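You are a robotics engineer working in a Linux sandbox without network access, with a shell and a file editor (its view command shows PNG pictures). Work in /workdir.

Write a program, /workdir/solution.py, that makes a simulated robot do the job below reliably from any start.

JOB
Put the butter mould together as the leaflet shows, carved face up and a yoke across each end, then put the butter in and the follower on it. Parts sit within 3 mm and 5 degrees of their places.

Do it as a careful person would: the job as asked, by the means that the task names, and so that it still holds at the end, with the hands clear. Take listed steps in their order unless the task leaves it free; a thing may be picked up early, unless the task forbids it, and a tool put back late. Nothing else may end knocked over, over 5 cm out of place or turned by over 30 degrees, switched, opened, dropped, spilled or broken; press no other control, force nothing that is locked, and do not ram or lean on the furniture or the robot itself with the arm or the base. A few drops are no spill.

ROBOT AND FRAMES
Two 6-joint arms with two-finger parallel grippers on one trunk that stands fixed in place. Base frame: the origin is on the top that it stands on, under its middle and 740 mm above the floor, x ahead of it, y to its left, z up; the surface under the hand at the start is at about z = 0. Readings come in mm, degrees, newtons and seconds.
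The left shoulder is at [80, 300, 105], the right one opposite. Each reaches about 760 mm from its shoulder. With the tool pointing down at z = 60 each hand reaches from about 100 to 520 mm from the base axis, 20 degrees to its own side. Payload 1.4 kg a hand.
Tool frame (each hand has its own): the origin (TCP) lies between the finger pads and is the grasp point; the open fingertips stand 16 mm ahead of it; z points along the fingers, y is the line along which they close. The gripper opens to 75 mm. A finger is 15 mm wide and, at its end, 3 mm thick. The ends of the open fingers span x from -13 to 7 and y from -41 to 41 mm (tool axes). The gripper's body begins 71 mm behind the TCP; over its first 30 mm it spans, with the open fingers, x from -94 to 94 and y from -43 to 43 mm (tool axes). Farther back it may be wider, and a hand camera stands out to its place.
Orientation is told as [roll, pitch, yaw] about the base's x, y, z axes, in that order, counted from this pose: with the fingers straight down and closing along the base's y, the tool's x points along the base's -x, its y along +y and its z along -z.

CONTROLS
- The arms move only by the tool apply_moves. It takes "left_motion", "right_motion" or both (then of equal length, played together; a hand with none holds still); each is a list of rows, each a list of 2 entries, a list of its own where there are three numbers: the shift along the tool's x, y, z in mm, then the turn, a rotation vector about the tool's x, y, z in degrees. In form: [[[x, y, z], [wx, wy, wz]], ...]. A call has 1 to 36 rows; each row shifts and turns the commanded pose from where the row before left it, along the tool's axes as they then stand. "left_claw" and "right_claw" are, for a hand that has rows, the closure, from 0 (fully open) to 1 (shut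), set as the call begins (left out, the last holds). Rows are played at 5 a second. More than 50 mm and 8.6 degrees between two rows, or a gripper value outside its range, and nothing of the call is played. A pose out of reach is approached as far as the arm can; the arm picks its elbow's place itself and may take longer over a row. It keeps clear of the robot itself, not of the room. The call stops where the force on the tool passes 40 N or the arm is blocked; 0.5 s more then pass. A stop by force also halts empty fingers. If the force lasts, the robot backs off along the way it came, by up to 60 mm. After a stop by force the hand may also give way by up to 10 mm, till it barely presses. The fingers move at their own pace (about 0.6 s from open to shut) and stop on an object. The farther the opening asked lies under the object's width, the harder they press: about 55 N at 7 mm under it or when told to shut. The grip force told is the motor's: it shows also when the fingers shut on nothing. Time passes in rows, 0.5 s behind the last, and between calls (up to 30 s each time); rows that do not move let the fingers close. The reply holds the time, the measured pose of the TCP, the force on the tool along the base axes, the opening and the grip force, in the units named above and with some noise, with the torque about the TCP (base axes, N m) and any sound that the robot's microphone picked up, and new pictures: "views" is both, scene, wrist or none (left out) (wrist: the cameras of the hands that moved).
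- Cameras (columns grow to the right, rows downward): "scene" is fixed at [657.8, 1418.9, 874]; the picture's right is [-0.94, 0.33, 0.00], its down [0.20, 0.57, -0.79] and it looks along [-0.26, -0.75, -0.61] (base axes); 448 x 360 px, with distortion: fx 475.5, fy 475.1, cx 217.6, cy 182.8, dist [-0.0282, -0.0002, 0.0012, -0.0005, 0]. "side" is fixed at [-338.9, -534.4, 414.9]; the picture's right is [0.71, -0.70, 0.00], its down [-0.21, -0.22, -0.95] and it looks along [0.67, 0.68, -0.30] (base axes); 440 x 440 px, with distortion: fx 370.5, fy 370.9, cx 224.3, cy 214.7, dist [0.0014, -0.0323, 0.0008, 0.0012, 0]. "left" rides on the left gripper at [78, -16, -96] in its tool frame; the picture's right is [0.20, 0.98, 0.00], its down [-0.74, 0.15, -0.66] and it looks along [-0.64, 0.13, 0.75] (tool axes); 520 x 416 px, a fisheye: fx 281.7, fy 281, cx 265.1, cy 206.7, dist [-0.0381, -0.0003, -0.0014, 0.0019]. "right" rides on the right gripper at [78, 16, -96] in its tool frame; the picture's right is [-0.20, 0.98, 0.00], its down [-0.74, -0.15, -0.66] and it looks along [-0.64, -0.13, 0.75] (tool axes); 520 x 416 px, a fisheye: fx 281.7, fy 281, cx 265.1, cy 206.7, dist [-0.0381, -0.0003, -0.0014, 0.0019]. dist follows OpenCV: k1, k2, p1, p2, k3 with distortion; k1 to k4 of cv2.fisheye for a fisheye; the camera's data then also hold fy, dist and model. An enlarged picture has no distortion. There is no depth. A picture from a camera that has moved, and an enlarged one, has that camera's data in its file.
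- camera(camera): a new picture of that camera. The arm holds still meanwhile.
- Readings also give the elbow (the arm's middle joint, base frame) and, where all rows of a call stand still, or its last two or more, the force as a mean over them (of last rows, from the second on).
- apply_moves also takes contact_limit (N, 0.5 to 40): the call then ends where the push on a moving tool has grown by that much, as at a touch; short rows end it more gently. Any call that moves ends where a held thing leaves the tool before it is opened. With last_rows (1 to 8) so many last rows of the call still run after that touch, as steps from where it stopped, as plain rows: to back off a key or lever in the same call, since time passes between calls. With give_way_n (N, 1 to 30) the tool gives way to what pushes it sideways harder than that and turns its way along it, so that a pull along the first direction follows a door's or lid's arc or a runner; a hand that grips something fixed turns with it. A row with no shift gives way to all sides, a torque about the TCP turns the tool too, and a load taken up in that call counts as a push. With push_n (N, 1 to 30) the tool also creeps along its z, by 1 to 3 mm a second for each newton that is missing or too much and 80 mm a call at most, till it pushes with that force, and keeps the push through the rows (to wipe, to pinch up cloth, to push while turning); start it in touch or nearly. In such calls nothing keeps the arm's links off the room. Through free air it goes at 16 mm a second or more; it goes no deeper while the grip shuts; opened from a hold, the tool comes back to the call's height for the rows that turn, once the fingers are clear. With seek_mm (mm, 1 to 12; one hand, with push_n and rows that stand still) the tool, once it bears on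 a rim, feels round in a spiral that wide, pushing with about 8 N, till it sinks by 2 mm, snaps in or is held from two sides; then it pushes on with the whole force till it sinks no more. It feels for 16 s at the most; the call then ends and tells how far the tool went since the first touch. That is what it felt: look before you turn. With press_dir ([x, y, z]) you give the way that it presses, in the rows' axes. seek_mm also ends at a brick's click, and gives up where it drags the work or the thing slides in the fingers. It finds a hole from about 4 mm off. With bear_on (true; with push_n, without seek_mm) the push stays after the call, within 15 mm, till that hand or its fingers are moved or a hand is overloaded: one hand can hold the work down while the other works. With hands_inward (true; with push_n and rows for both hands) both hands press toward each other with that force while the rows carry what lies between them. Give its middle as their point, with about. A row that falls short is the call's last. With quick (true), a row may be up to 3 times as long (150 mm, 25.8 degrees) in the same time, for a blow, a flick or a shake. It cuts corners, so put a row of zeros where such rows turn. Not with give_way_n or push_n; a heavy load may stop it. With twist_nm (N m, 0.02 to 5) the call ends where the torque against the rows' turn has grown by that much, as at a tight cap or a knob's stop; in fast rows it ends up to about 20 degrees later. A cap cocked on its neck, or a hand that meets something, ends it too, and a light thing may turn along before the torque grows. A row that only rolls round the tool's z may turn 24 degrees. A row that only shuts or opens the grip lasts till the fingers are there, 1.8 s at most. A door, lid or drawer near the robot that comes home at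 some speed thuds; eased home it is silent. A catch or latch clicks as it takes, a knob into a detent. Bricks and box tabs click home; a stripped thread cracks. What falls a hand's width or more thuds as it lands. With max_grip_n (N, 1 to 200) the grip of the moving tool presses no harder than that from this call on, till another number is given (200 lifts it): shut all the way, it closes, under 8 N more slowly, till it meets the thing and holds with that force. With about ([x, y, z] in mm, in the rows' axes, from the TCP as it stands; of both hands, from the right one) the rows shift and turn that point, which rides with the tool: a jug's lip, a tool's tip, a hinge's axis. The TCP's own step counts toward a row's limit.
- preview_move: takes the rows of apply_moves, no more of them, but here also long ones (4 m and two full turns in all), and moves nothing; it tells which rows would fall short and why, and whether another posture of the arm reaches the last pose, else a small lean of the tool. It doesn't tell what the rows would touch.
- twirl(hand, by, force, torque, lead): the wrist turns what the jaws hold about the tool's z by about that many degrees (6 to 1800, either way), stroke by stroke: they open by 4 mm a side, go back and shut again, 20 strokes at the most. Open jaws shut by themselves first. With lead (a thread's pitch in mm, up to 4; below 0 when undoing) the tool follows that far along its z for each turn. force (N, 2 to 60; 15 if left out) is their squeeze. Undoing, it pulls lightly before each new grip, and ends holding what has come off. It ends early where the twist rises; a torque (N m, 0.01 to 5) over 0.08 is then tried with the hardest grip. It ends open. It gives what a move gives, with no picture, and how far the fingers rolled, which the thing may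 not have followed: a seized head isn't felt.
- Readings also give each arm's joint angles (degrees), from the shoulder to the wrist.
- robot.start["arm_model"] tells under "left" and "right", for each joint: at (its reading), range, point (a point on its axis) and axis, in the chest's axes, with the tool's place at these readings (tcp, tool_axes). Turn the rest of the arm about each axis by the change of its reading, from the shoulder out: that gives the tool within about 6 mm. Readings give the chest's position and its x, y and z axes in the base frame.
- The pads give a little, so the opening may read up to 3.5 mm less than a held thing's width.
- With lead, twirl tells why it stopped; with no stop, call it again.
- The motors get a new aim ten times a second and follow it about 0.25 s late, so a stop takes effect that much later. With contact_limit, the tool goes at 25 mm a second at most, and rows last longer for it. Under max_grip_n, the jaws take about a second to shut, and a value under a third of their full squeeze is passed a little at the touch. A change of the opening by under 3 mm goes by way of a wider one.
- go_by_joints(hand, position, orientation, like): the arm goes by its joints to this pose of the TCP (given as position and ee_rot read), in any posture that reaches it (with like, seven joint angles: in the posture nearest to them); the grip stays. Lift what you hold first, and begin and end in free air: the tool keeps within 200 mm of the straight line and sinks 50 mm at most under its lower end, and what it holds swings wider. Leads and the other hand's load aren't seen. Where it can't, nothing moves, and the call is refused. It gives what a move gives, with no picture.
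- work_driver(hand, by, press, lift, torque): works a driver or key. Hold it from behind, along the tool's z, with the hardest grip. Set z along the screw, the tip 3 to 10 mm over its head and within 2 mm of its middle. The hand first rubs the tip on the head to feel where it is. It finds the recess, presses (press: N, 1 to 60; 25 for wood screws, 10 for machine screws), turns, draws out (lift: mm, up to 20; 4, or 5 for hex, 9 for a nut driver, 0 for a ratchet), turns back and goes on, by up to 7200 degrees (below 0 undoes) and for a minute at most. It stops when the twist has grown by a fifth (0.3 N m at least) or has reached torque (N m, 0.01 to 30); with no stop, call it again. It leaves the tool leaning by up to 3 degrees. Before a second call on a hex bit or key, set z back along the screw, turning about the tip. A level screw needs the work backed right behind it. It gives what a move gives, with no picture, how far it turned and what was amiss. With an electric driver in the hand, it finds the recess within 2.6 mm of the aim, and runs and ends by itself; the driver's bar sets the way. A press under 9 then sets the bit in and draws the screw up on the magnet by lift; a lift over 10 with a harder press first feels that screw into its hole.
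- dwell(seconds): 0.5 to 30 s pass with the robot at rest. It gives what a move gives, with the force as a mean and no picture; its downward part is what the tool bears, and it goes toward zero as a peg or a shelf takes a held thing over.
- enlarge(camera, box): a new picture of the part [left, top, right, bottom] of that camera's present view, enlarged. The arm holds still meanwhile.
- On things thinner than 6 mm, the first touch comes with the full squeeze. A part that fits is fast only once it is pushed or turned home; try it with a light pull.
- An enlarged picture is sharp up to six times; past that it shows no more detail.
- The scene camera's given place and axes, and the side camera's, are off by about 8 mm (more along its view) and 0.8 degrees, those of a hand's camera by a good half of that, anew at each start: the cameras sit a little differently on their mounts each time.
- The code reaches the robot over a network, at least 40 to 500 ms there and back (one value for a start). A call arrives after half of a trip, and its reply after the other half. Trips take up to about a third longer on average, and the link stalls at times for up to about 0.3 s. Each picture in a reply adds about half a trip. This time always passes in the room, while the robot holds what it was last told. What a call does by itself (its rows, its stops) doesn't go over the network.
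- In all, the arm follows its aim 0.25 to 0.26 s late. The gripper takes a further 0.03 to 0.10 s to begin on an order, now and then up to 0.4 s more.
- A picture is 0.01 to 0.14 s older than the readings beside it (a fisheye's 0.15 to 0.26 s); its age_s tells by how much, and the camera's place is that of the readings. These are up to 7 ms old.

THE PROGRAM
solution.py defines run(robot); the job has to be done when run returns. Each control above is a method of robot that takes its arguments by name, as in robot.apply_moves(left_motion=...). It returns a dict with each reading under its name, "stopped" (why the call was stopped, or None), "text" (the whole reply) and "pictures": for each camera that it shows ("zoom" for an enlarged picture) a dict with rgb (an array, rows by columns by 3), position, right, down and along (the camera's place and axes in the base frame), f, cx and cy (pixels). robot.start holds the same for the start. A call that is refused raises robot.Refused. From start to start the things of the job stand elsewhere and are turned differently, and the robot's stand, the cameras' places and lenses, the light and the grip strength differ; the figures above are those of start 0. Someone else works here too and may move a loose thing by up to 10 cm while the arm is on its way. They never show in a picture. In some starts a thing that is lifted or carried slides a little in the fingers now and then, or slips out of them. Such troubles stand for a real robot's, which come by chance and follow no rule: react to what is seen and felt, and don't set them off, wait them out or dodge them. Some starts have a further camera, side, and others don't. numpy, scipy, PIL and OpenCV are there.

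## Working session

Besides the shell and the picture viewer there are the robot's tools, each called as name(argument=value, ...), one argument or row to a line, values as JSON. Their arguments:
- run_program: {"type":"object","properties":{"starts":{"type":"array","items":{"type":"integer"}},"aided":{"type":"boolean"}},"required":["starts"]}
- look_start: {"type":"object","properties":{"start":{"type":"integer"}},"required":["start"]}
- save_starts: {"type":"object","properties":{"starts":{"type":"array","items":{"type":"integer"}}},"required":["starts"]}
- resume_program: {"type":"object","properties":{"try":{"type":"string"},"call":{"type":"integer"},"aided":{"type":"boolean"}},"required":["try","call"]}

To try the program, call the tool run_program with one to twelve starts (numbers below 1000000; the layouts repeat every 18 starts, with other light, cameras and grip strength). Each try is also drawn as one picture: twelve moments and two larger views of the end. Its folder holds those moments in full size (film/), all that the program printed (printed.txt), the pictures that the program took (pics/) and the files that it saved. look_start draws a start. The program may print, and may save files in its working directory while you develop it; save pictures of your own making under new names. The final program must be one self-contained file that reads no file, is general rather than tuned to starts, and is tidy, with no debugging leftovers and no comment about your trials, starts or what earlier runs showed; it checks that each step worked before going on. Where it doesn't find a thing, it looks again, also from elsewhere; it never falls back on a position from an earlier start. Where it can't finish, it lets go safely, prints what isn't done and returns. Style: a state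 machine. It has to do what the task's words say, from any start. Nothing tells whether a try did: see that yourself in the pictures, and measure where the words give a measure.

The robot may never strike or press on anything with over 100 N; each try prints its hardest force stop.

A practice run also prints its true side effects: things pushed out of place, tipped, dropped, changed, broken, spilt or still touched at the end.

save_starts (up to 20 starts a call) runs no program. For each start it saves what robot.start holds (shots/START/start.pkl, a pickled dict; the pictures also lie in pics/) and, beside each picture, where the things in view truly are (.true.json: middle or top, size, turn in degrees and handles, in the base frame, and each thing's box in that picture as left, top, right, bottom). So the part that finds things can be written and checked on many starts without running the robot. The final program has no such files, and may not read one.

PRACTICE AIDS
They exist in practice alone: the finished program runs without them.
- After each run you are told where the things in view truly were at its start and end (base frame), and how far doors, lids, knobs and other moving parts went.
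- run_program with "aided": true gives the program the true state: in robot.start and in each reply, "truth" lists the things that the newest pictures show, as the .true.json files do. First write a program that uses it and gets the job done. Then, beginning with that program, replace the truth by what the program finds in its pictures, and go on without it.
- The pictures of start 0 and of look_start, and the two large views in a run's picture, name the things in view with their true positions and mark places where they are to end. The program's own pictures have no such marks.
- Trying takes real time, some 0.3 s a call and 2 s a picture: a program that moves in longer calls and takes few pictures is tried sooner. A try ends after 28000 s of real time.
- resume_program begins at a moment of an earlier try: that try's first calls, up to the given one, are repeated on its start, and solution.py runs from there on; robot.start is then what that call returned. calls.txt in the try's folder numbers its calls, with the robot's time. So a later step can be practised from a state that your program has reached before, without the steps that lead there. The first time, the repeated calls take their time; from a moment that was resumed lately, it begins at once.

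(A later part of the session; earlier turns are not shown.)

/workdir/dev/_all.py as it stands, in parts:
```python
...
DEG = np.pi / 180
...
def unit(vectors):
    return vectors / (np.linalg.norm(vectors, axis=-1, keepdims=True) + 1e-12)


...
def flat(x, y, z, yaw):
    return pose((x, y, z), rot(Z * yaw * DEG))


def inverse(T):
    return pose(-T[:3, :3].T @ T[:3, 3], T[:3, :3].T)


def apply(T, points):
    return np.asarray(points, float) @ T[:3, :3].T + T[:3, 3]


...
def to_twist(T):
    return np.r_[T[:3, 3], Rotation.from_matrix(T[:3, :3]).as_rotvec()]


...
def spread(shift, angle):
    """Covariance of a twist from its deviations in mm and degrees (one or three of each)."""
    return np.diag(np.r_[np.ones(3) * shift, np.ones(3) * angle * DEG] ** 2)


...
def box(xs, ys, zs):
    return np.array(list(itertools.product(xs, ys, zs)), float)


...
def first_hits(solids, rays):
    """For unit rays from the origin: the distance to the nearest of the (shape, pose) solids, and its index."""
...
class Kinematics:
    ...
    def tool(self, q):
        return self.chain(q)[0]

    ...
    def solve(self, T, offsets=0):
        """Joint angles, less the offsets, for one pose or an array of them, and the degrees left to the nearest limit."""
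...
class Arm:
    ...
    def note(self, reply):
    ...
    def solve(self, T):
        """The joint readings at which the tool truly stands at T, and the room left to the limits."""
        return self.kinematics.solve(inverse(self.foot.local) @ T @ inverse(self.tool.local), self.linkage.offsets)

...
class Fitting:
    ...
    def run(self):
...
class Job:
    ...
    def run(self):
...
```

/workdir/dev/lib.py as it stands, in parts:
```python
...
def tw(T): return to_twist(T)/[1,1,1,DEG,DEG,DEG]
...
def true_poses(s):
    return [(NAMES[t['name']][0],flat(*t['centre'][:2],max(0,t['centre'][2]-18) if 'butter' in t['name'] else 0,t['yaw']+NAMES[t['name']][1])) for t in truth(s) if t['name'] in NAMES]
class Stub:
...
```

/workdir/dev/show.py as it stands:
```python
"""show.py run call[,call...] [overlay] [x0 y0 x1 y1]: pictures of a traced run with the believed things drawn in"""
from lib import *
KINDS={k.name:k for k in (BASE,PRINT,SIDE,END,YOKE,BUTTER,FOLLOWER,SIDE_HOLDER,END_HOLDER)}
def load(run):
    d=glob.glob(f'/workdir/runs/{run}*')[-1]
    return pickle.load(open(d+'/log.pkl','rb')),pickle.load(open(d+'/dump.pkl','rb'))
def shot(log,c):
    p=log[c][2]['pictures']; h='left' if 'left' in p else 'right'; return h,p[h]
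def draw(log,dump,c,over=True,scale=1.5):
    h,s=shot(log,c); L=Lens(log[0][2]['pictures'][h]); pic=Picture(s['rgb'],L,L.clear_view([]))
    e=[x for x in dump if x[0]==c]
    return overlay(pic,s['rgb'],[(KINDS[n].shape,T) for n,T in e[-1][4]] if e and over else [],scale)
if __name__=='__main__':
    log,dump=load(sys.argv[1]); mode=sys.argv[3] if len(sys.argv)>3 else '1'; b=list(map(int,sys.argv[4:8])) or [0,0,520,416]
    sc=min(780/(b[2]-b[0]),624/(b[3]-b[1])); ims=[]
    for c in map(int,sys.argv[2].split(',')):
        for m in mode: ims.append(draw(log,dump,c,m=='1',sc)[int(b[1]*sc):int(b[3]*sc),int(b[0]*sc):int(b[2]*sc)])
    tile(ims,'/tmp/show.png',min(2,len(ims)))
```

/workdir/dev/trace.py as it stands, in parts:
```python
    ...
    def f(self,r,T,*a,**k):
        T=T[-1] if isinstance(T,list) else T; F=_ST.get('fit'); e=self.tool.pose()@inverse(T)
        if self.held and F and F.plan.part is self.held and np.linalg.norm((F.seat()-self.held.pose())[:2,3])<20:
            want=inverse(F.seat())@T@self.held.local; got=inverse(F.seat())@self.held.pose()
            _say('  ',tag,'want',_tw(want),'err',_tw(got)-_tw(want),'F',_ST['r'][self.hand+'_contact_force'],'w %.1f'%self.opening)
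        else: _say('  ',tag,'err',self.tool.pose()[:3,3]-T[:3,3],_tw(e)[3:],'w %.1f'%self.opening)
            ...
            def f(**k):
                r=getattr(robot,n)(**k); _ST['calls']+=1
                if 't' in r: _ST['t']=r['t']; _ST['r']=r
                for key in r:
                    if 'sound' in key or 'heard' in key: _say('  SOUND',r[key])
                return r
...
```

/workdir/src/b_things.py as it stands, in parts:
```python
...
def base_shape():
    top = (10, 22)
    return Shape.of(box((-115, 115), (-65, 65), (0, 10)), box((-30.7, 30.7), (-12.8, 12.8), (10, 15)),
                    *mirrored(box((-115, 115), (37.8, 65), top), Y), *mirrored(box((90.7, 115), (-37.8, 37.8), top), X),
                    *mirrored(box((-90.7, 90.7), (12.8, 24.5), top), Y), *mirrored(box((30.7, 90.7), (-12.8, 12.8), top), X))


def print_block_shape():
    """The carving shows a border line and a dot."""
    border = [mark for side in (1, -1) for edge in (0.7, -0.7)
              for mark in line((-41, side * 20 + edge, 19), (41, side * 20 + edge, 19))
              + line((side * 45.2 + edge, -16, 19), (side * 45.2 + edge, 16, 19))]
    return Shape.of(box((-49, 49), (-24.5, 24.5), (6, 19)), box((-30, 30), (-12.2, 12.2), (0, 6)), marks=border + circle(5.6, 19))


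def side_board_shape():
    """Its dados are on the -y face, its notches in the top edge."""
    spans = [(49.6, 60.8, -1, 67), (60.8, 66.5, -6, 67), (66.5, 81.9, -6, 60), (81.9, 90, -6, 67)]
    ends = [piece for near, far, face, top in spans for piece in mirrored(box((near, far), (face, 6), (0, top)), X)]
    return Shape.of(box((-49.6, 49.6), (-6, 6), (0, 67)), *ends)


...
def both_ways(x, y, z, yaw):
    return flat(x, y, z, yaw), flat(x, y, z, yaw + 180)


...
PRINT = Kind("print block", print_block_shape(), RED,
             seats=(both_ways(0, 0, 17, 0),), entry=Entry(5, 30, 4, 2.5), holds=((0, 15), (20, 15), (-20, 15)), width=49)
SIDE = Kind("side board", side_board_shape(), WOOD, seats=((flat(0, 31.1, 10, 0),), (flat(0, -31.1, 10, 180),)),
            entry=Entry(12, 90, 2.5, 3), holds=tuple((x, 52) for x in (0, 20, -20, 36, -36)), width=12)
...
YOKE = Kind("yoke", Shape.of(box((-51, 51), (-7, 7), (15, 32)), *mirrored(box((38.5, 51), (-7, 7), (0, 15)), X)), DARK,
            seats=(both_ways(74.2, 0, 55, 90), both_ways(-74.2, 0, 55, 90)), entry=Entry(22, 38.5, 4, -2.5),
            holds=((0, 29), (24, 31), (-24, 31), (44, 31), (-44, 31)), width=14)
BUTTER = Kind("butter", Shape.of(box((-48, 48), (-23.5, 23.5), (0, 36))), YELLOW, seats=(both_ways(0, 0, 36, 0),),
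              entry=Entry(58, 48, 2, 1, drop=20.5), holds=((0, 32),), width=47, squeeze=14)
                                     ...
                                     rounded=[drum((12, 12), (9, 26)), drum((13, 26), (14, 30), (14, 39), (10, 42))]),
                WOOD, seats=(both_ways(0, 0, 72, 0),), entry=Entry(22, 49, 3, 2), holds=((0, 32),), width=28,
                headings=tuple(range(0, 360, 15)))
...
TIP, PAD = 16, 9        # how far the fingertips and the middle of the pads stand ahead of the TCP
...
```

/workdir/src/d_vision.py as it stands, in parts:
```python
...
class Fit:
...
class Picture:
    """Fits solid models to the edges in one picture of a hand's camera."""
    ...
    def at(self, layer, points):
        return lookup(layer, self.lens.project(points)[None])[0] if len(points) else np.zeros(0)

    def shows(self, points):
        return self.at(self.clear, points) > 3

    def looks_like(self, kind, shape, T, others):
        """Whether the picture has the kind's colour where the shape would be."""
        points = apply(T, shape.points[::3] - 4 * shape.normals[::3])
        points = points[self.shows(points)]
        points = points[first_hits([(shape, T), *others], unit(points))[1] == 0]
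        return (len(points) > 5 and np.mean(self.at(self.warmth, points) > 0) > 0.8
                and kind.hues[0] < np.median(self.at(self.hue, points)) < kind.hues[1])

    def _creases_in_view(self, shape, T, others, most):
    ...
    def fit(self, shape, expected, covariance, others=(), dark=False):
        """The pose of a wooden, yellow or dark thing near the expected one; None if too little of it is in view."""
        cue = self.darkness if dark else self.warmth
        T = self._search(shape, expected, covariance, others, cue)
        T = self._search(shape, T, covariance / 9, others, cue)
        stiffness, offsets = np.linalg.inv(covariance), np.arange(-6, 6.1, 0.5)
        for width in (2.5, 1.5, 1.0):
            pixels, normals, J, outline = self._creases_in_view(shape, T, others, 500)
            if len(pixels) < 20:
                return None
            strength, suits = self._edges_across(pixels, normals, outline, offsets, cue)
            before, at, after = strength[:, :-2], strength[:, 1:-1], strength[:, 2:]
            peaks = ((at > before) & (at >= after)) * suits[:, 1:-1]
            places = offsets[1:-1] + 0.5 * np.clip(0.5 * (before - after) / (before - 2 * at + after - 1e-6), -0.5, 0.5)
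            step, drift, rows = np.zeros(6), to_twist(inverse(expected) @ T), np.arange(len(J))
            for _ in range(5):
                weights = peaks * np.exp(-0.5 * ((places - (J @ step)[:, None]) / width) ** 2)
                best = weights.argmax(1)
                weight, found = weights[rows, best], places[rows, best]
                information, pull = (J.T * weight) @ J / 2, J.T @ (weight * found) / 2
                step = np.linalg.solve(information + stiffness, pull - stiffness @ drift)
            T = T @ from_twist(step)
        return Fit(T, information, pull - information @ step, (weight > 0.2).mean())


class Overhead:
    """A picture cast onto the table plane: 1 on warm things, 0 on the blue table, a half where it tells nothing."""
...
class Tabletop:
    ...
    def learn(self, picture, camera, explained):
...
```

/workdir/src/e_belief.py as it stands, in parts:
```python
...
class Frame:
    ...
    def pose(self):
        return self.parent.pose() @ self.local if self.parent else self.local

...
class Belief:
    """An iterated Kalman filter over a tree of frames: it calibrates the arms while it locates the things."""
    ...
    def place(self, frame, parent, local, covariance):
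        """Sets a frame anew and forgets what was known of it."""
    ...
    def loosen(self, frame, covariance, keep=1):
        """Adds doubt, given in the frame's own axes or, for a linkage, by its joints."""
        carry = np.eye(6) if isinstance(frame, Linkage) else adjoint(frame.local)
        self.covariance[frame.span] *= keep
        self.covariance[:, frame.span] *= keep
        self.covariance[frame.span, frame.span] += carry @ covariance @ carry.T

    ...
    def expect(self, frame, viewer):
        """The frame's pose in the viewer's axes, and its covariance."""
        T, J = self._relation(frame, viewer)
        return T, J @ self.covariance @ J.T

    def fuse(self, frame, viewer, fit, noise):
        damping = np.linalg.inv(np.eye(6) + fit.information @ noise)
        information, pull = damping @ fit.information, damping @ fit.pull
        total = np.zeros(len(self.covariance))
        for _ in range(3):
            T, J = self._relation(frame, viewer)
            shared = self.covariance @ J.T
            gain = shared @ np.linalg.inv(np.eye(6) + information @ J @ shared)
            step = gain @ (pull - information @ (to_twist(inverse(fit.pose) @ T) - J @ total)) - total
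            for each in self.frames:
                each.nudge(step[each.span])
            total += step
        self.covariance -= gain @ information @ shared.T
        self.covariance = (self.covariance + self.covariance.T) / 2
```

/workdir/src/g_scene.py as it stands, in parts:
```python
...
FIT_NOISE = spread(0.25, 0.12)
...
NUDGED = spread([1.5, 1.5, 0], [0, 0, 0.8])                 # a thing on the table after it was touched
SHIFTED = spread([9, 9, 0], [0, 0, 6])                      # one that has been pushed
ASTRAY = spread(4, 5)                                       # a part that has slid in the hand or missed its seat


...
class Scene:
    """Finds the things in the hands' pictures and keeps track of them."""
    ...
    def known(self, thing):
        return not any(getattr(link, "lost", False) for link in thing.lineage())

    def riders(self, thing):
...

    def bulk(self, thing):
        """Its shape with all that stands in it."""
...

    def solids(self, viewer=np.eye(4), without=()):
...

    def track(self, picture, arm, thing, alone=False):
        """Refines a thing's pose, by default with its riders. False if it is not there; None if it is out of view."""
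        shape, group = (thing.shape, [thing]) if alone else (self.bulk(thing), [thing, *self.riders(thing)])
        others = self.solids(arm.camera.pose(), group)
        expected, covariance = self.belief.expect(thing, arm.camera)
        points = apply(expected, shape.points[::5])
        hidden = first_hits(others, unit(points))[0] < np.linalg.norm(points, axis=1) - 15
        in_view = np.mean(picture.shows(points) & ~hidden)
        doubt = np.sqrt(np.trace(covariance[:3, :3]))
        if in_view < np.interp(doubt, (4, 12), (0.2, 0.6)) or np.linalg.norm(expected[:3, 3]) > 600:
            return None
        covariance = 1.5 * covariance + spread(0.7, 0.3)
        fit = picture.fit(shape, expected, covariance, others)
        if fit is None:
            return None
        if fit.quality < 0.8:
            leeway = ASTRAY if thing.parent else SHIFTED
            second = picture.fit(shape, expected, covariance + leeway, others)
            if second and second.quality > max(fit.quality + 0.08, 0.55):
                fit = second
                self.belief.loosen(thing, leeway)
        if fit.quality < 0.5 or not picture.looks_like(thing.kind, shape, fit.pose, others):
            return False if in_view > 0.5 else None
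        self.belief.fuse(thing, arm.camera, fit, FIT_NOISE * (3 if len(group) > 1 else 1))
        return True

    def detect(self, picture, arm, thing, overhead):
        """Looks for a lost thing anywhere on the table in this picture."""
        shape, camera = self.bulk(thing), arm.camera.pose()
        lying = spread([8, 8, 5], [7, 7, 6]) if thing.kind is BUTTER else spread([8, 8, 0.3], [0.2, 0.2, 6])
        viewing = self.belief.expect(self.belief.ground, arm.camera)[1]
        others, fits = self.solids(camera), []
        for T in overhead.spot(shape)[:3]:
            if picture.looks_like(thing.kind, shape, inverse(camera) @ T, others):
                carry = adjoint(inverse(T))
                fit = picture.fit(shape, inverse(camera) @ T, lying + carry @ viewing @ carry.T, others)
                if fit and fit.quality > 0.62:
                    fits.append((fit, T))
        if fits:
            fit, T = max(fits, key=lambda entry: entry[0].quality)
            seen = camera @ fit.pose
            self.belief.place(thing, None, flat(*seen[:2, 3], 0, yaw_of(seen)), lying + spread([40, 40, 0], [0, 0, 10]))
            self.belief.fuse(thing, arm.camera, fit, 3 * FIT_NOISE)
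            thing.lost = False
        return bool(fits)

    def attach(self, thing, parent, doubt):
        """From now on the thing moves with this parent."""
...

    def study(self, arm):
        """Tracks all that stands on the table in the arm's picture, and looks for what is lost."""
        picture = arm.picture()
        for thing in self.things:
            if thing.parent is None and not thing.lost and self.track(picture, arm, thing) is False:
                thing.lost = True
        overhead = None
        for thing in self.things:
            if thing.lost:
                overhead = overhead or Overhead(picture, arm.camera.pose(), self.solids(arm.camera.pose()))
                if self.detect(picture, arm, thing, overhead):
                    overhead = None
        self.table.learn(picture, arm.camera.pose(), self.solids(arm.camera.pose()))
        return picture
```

```bash
cd /workdir; nproc; python3 - <<'EOF'
s=open('src/b_things.py').read()
s=s.replace("(37.8, 65)","(37.5, 65)").replace("(-37.8, 37.8)","(-37.5, 37.5)").replace("box((-30.7, 30.7), (-12.8, 12.8), (10, 15))","box((-30.6, 30.6), (-12.6, 12.6), (10, 15))")
s=s.replace("(12.8, 24.5)","(12.6, 24.5)").replace("box((30.7, 90.7), (-12.8, 12.8), top)","box((30.6, 90.7), (-12.6, 12.6), top)")
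s=s.replace("for edge in (0.7, -0.7)","for edge in (0.8, -0.8)").replace("side * 45.2","side * 45")
s=s.replace("(66.5, 81.9, -6, 60)","(66.5, 81.9, -6, 59.5)")
s=s.replace("both_ways(0, 0, 17, 0)","both_ways(0, 0, 16, 0)").replace("flat(0, 31.1, 10, 0)","flat(0, 31, 12, 0)").replace("flat(0, -31.1, 10, 180)","flat(0, -31, 12, 180)")
s=s.replace("both_ways(74.2, 0, 55, 90), both_ways(-74.2, 0, 55, 90)","both_ways(74.2, 0, 56.5, 90), both_ways(-74.2, 0, 56.5, 90)")
s=s.replace("both_ways(0, 0, 36, 0)","both_ways(0, 0, 35, 0)").replace("both_ways(0, 0, 72, 0)","both_ways(0, 0, 71, 0)")
open('src/b_things.py','w').write(s)

s=open('src/d_vision.py').read()
s=s.replace('''    def looks_like(self, kind, shape, T, others):
        """Whether the picture has the kind's colour where the shape would be."""
        points = apply(T, shape.points[::3] - 4 * shape.normals[::3])
        points = points[self.shows(points)]
        points = points[first_hits([(shape, T), *others], unit(points))[1] == 0]
        return (len(points) > 5 and np.mean(self.at(self.warmth, points) > 0) > 0.8
                and kind.hues[0] < np.median(self.at(self.hue, points)) < kind.hues[1])
''','''    def colour(self, shape, T, others):
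        """Where the shape would be: the share of the picture that is warm, and its hue."""
        points = apply(T, shape.points[::3] - 4 * shape.normals[::3])
        points = points[self.shows(points)]
        points = points[first_hits([(shape, T), *others], unit(points))[1] == 0]
        return (np.mean(self.at(self.warmth, points) > 0), np.median(self.at(self.hue, points))) if len(points) > 5 else (0, 0)
''')
s=s.replace('''        return Fit(T, information, pull - information @ step, (weight > 0.2).mean())''','''        share = 2 / (2 + len(J) / 30)       # the points of one edge err together
        return Fit(T, share * information, share * (pull - information @ step), (weight > 0.2).mean())''')
open('src/d_vision.py','w').write(s)

s=open('src/e_belief.py').read()
s=s.replace('''    def fuse(self, frame, viewer, fit, noise):''','''    def surprise(self, frame, viewer, fit, noise):
        """By how many deviations the fit lies off what was expected."""
        T, covariance = self.expect(frame, viewer)
        error = to_twist(inverse(fit.pose) @ T)
        return np.sqrt(error @ np.linalg.solve(np.eye(6) + fit.information @ (covariance + noise), fit.information @ error))

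    def fuse(self, frame, viewer, fit, noise):''')
open('src/e_belief.py','w').write(s)

s=open('src/g_scene.py').read()
a=s.index('    def track(self'); b=s.index('    def detect(self')
s=s[:a]+'''    def track(self, picture, arm, thing):
        """Refines the pose of a thing with its riders. False if it is not there; None if it is out of view."""
        shape, group = self.bulk(thing), [thing, *self.riders(thing)]
        others = self.solids(arm.camera.pose(), group)
        expected, covariance = self.belief.expect(thing, arm.camera)
        points = apply(expected, shape.points[::5])
        hidden = first_hits(others, unit(points))[0] < np.linalg.norm(points, axis=1) - 15
        in_view = np.mean(picture.shows(points) & ~hidden)
        doubt, distance = np.sqrt(np.trace(covariance[:3, :3])), np.linalg.norm(expected[:3, 3])
        if in_view < np.interp(doubt, (4, 12), (0.15, 0.6)) or distance > 300 + 2.5 * shape.radius:
            return None
        leeway = SLID if thing is arm.held else ASTRAY if thing.parent else SHIFTED
        covariance = 1.5 * covariance + spread(0.7, 0.3)
        fit = picture.fit(shape, expected, covariance, others)
        if fit is None:
            return None
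        if fit.quality < 0.8:
            second = picture.fit(shape, expected, covariance + leeway + spread(2, 0), others)
            if second and second.quality > max(fit.quality + 0.08, 0.6):
                fit = second
        if fit.quality < 0.5 or picture.colour(shape, fit.pose, others)[0] < 0.6:
            return False if in_view > 0.5 else None
        noise = FIT_NOISE * (3 if len(group) > 1 else 1)
        if self.belief.surprise(thing, arm.camera, fit, noise) > 3.5:
            self.belief.loosen(thing, leeway)
        self.belief.fuse(thing, arm.camera, fit, noise)
        return True

'''+s[b:]
s=s.replace('''            if picture.looks_like(thing.kind, shape, inverse(camera) @ T, others):
''','''            warm, hue = picture.colour(shape, inverse(camera) @ T, others)
            if warm > 0.8 and thing.kind.hues[0] < hue < thing.kind.hues[1]:
''')
a=s.index('    def study(self')
s=s[:a]+'''    def study(self, arm, *focus):
        """Tracks what stands on the table, what is held and what is in focus, and looks for what is lost. Gives what it saw."""
        picture = arm.picture()
        standing = [thing for thing in self.things if thing.parent is None and not thing.lost]
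        seen = []
        for thing in dict.fromkeys(filter(None, [*standing, arm.held, *focus])):
            found = self.known(thing) and self.track(picture, arm, thing)
            if found:
                seen.append(thing)
            elif found is False and thing in standing:
                thing.lost = True
        overhead = None
        for thing in self.things:
            if thing.lost:
                overhead = overhead or Overhead(picture, arm.camera.pose(), self.solids(arm.camera.pose()))
                if self.detect(picture, arm, thing, overhead):
                    overhead = None
                    seen.append(thing)
        self.table.learn(picture, arm.camera.pose(), self.solids(arm.camera.pose()))
        return seen
'''
s=s.replace('''ASTRAY = spread(4, 5)                                       # a part that has slid in the hand or missed its seat
''','''ASTRAY = spread(4, 4)                                       # a part that has missed its seat
SLID = spread([4, 0.5, 4], [1, 6, 1])                       # a part that has slid between the pads
GRIPPED = spread([0.5, 2, 0.5], [2, 0.5, 2])                # one on which they have just closed
''')
open('src/g_scene.py','w').write(s)
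EOF
cat > dev/replay.py <<'EOF'
"""replay.py [-v] runs...: perception only, driven by a traced run's log"""
from show import *
from multiprocessing import Pool
V='-v' in sys.argv; HUES='-h' in sys.argv
np.set_printoptions(precision=1,suppress=True,linewidth=190)
def go(run):
    d=glob.glob(f'/workdir/runs/{run}')[-1]; log=pickle.load(open(d+'/log.pkl','rb')); s=int(run.split('start')[1]); out=[]; hues=[]; dump=[]
    states=[(int(a),b) for a,b in re.findall(r'\[(\d+) \d+s\] == (\w+)',open(d+'/trace.txt').read())]
    S=Scene(Stub(log[0][2])); fits=[]; f0=Picture.fit; t0=Scene.track; sp0=Belief.surprise; c=0; info={}; stats=[]
    def fit(self,sh,e,*a,**k): r=f0(self,sh,e,*a,**k); fits.append((r,e)); return r
    def sur(self,*a): info['s']=sp0(self,*a); return info['s']
    def track(self,pic,arm,t):
        fits.clear(); info['s']=0; r=t0(self,pic,arm,t); F=[(f,e) for f,e in fits if f]
        if r and HUES: hues.append((t.kind.name,*pic.colour(self.bulk(t),inverse(arm.camera.pose())@t.pose(),self.solids(arm.camera.pose(),[t,*self.riders(t)]))))
        if r: stats.append(info['s'])
        if F and (r is False or info['s']>3.5 or V and (t is arm.held or t.parent or t is S.base)):
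            out.append('  %d %s %s%s %s s%.1f '%(c,arm.hand[0],t.kind.name,'(held)'*(t is arm.held),r,info['s'])+' '.join('q%.2f %s'%(f.quality,tw(inverse(e)@f.pose)) for f,e in F))
        return r
    Picture.fit=fit; Scene.track=track; Belief.surprise=sur
    for a in S.arms: S.study(a)
    last=None; T0=time.process_time(); n=0
    for c,(name,k,r) in enumerate(log):
        if name!='apply_moves': continue
        arm=S.arms['right_motion' in k]; state=[b for a,b in states if a<c][-1]; arm.note(r); claw=k.get(arm.hand+'_claw')
        near=lambda: min((t for t in S.things if t.kind.width and S.known(t)),key=lambda t:np.linalg.norm(apply(t.pose(),(0,0,t.kind.holds[0][1]))-apply(arm.tool.pose(),(0,0,PAD))))
        if claw==1 and state=='GRIP':
            p=near()
            if abs(arm.opening-p.kind.width+1.5)<3.5:
                if p.parent: S.belief.loosen(p.parent,NUDGED)
                S.attach(p,arm.tool,GRIPPED); arm.held=p
        elif claw is not None and claw<1 and arm.held:
            p=last=arm.held; arm.held=None
            g=min((g for gs in p.kind.seats for g in gs),key=lambda g:np.linalg.norm(tw(inverse(S.base.pose()@g)@p.pose())))
            if state!='RELEASE': break
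            if np.linalg.norm((S.base.pose()@g-p.pose())[:2,3])<20: S.belief.loosen(S.base,NUDGED); S.belief.place(p,S.base,g,spread(1,1))
            else: S.attach(p,None,spread([2,2,1],[.5,.5,2]))
        if arm.shot is not None:
            foc=[near()] if state=='GRIP' else [last] if state=='INSPECT' else []
            S.study(arm,*foc); n+=1
            dump.append((c,arm.hand,'',0,[(t.kind.name,inverse(arm.camera.pose())@t.pose()) for t in S.things if S.known(t)]))
            if state=='INSPECT' and V: out.append('  %d sits %s %s'%(c,last.kind.name,tw(inverse(g)@last.local)))
            if V and state in('SEARCH','APPROACH'): out.append('  %d %s doubt %s'%(c,arm.hand,np.sqrt(np.diag(S.belief.expect(arm.tool,S.belief.ground)[1]))/[1,1,1,DEG,DEG,DEG]))
    pickle.dump(dump,open(f'/tmp/dump_{run}.pkl','wb'))
    err=[(t.kind.name[:6],min(((t.pose()-G)[:3,3] for kk,G in true_poses(s) if kk is t.kind),key=np.linalg.norm)) for t in S.things if t.parent is None and not t.lost]
    out.append('%s cpu/pic %.1f surprise med %.1f lost %s err '%(run,(time.process_time()-T0)/n,np.median(stats),[t.kind.name for t in S.things if t.lost])+' '.join('%s %.1f'%(a,np.linalg.norm(b)) for a,b in err))
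    return '\n'.join(out),hues
if __name__=='__main__':
    R=Pool(6,maxtasksperchild=1).map(go,[a for a in sys.argv[1:] if a[0]!='-'],1); H=sum((h for _,h in R),[])
    for o,_ in R: print(o)
    for k in sorted({h[0] for h in H}): print(k,np.percentile([h[1:] for h in H if h[0]==k],[0,5,50,95,100],axis=0).T.round(2).tolist())
EOF
cd dev; timeout 500 python3 replay.py -h 010_start100 010_start101 010_start102 010_start103 010_start104 010_start105
```

```text
2
  54 l print block True s4.5 q0.99 [ 6.6 -0.2  1.9 -0.1 -4.1  0.4]
  143 r yoke True s5.1 q0.85 [-1.9 -2.7 -0.3 -4.9 -0.5  0.1]
  147 r base True s5.0 q0.64 [-9.5 -4.4 11.3  1.   3.4 -0.7] q0.58 [-6.9 -4.1 10.1  0.8  1.8 -1.7]
  147 r side board holder True s4.2 q0.82 [-7.2 -4.4  9.6  0.3  1.7 -0.6]
  147 r yoke(held) True s4.1 q0.71 [ 1.  -4.   2.8  1.5  0.5 -0. ] q0.77 [ 1.  -3.8  5.3  1.  -1.4  0.4]
010_start100 cpu/pic 0.9 surprise med 1.0 lost [] err base 2.9 side b 13.3 end bo 2.8 follow 4.3 butter 15.7 yoke 2.4
010_start101 cpu/pic 0.9 surprise med 1.0 lost ['butter'] err base 1.1 side b 0.7 end bo 1.7 follow 0.7 yoke 3.3 yoke 3.1
  3 l butter True s3.9 q0.97 [  6.1   3.6  16.3   7.9 -11.    1.6]
010_start102 cpu/pic 1.2 surprise med 1.0 lost [] err base 2.5 side b 2.3 end bo 3.4 follow 2.2 butter 5.9 yoke 2.8 yoke 1.1
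010_start103 cpu/pic 1.1 surprise med 1.1 lost [] err base 3.3 side b 0.5 end bo 5.4 follow 2.4 butter 11.8 yoke 4.9 yoke 8.0
  28 l side board(held) True s3.6 q0.81 [ 0.8  0.2 -4.5 -0.1  0.1 -0.1]
010_start104 cpu/pic 1.1 surprise med 0.8 lost [] err base 1.7 side b 1.9 end bo 1.5 follow 2.9 butter 8.3 yoke 2.1 yoke 0.6
010_start105 cpu/pic 1.2 surprise med 0.8 lost [] err base 2.1 side b 1.6 end bo 4.4 follow 2.6 butter 14.4 yoke 4.2 yoke 2.3
base [[0.96, 1.0, 1.0, 1.0, 1.0], [-0.02, -0.01, 0.07, 0.2, 0.23]]
butter [[0.98, 0.98, 1.0, 1.0, 1.0], [-0.32, -0.31, -0.29, -0.27, -0.26]]
end board [[1.0, 1.0, 1.0, 1.0, 1.0], [-0.08, -0.08, -0.08, -0.06, -0.06]]
end board holder [[0.99, 1.0, 1.0, 1.0, 1.0], [-0.12, -0.11, -0.08, -0.07, -0.04]]
follower [[0.99, 0.99, 1.0, 1.0, 1.0], [-0.04, -0.04, -0.02, 0.02, 0.03]]
print block [[1.0, 1.0, 1.0, 1.0, 1.0], [0.21, 0.21, 0.23, 0.25, 0.25]]
side board [[0.99, 0.99, 1.0, 1.0, 1.0], [-0.05, -0.04, -0.02, -0.0, 0.0]]
side board holder [[0.99, 1.0, 1.0, 1.0, 1.0], [-0.09, -0.06, -0.03, -0.0, 0.02]]
yoke [[0.71, 0.86, 0.96, 1.0, 1.0], [0.13, 0.16, 0.23, 0.28, 0.3]]
```

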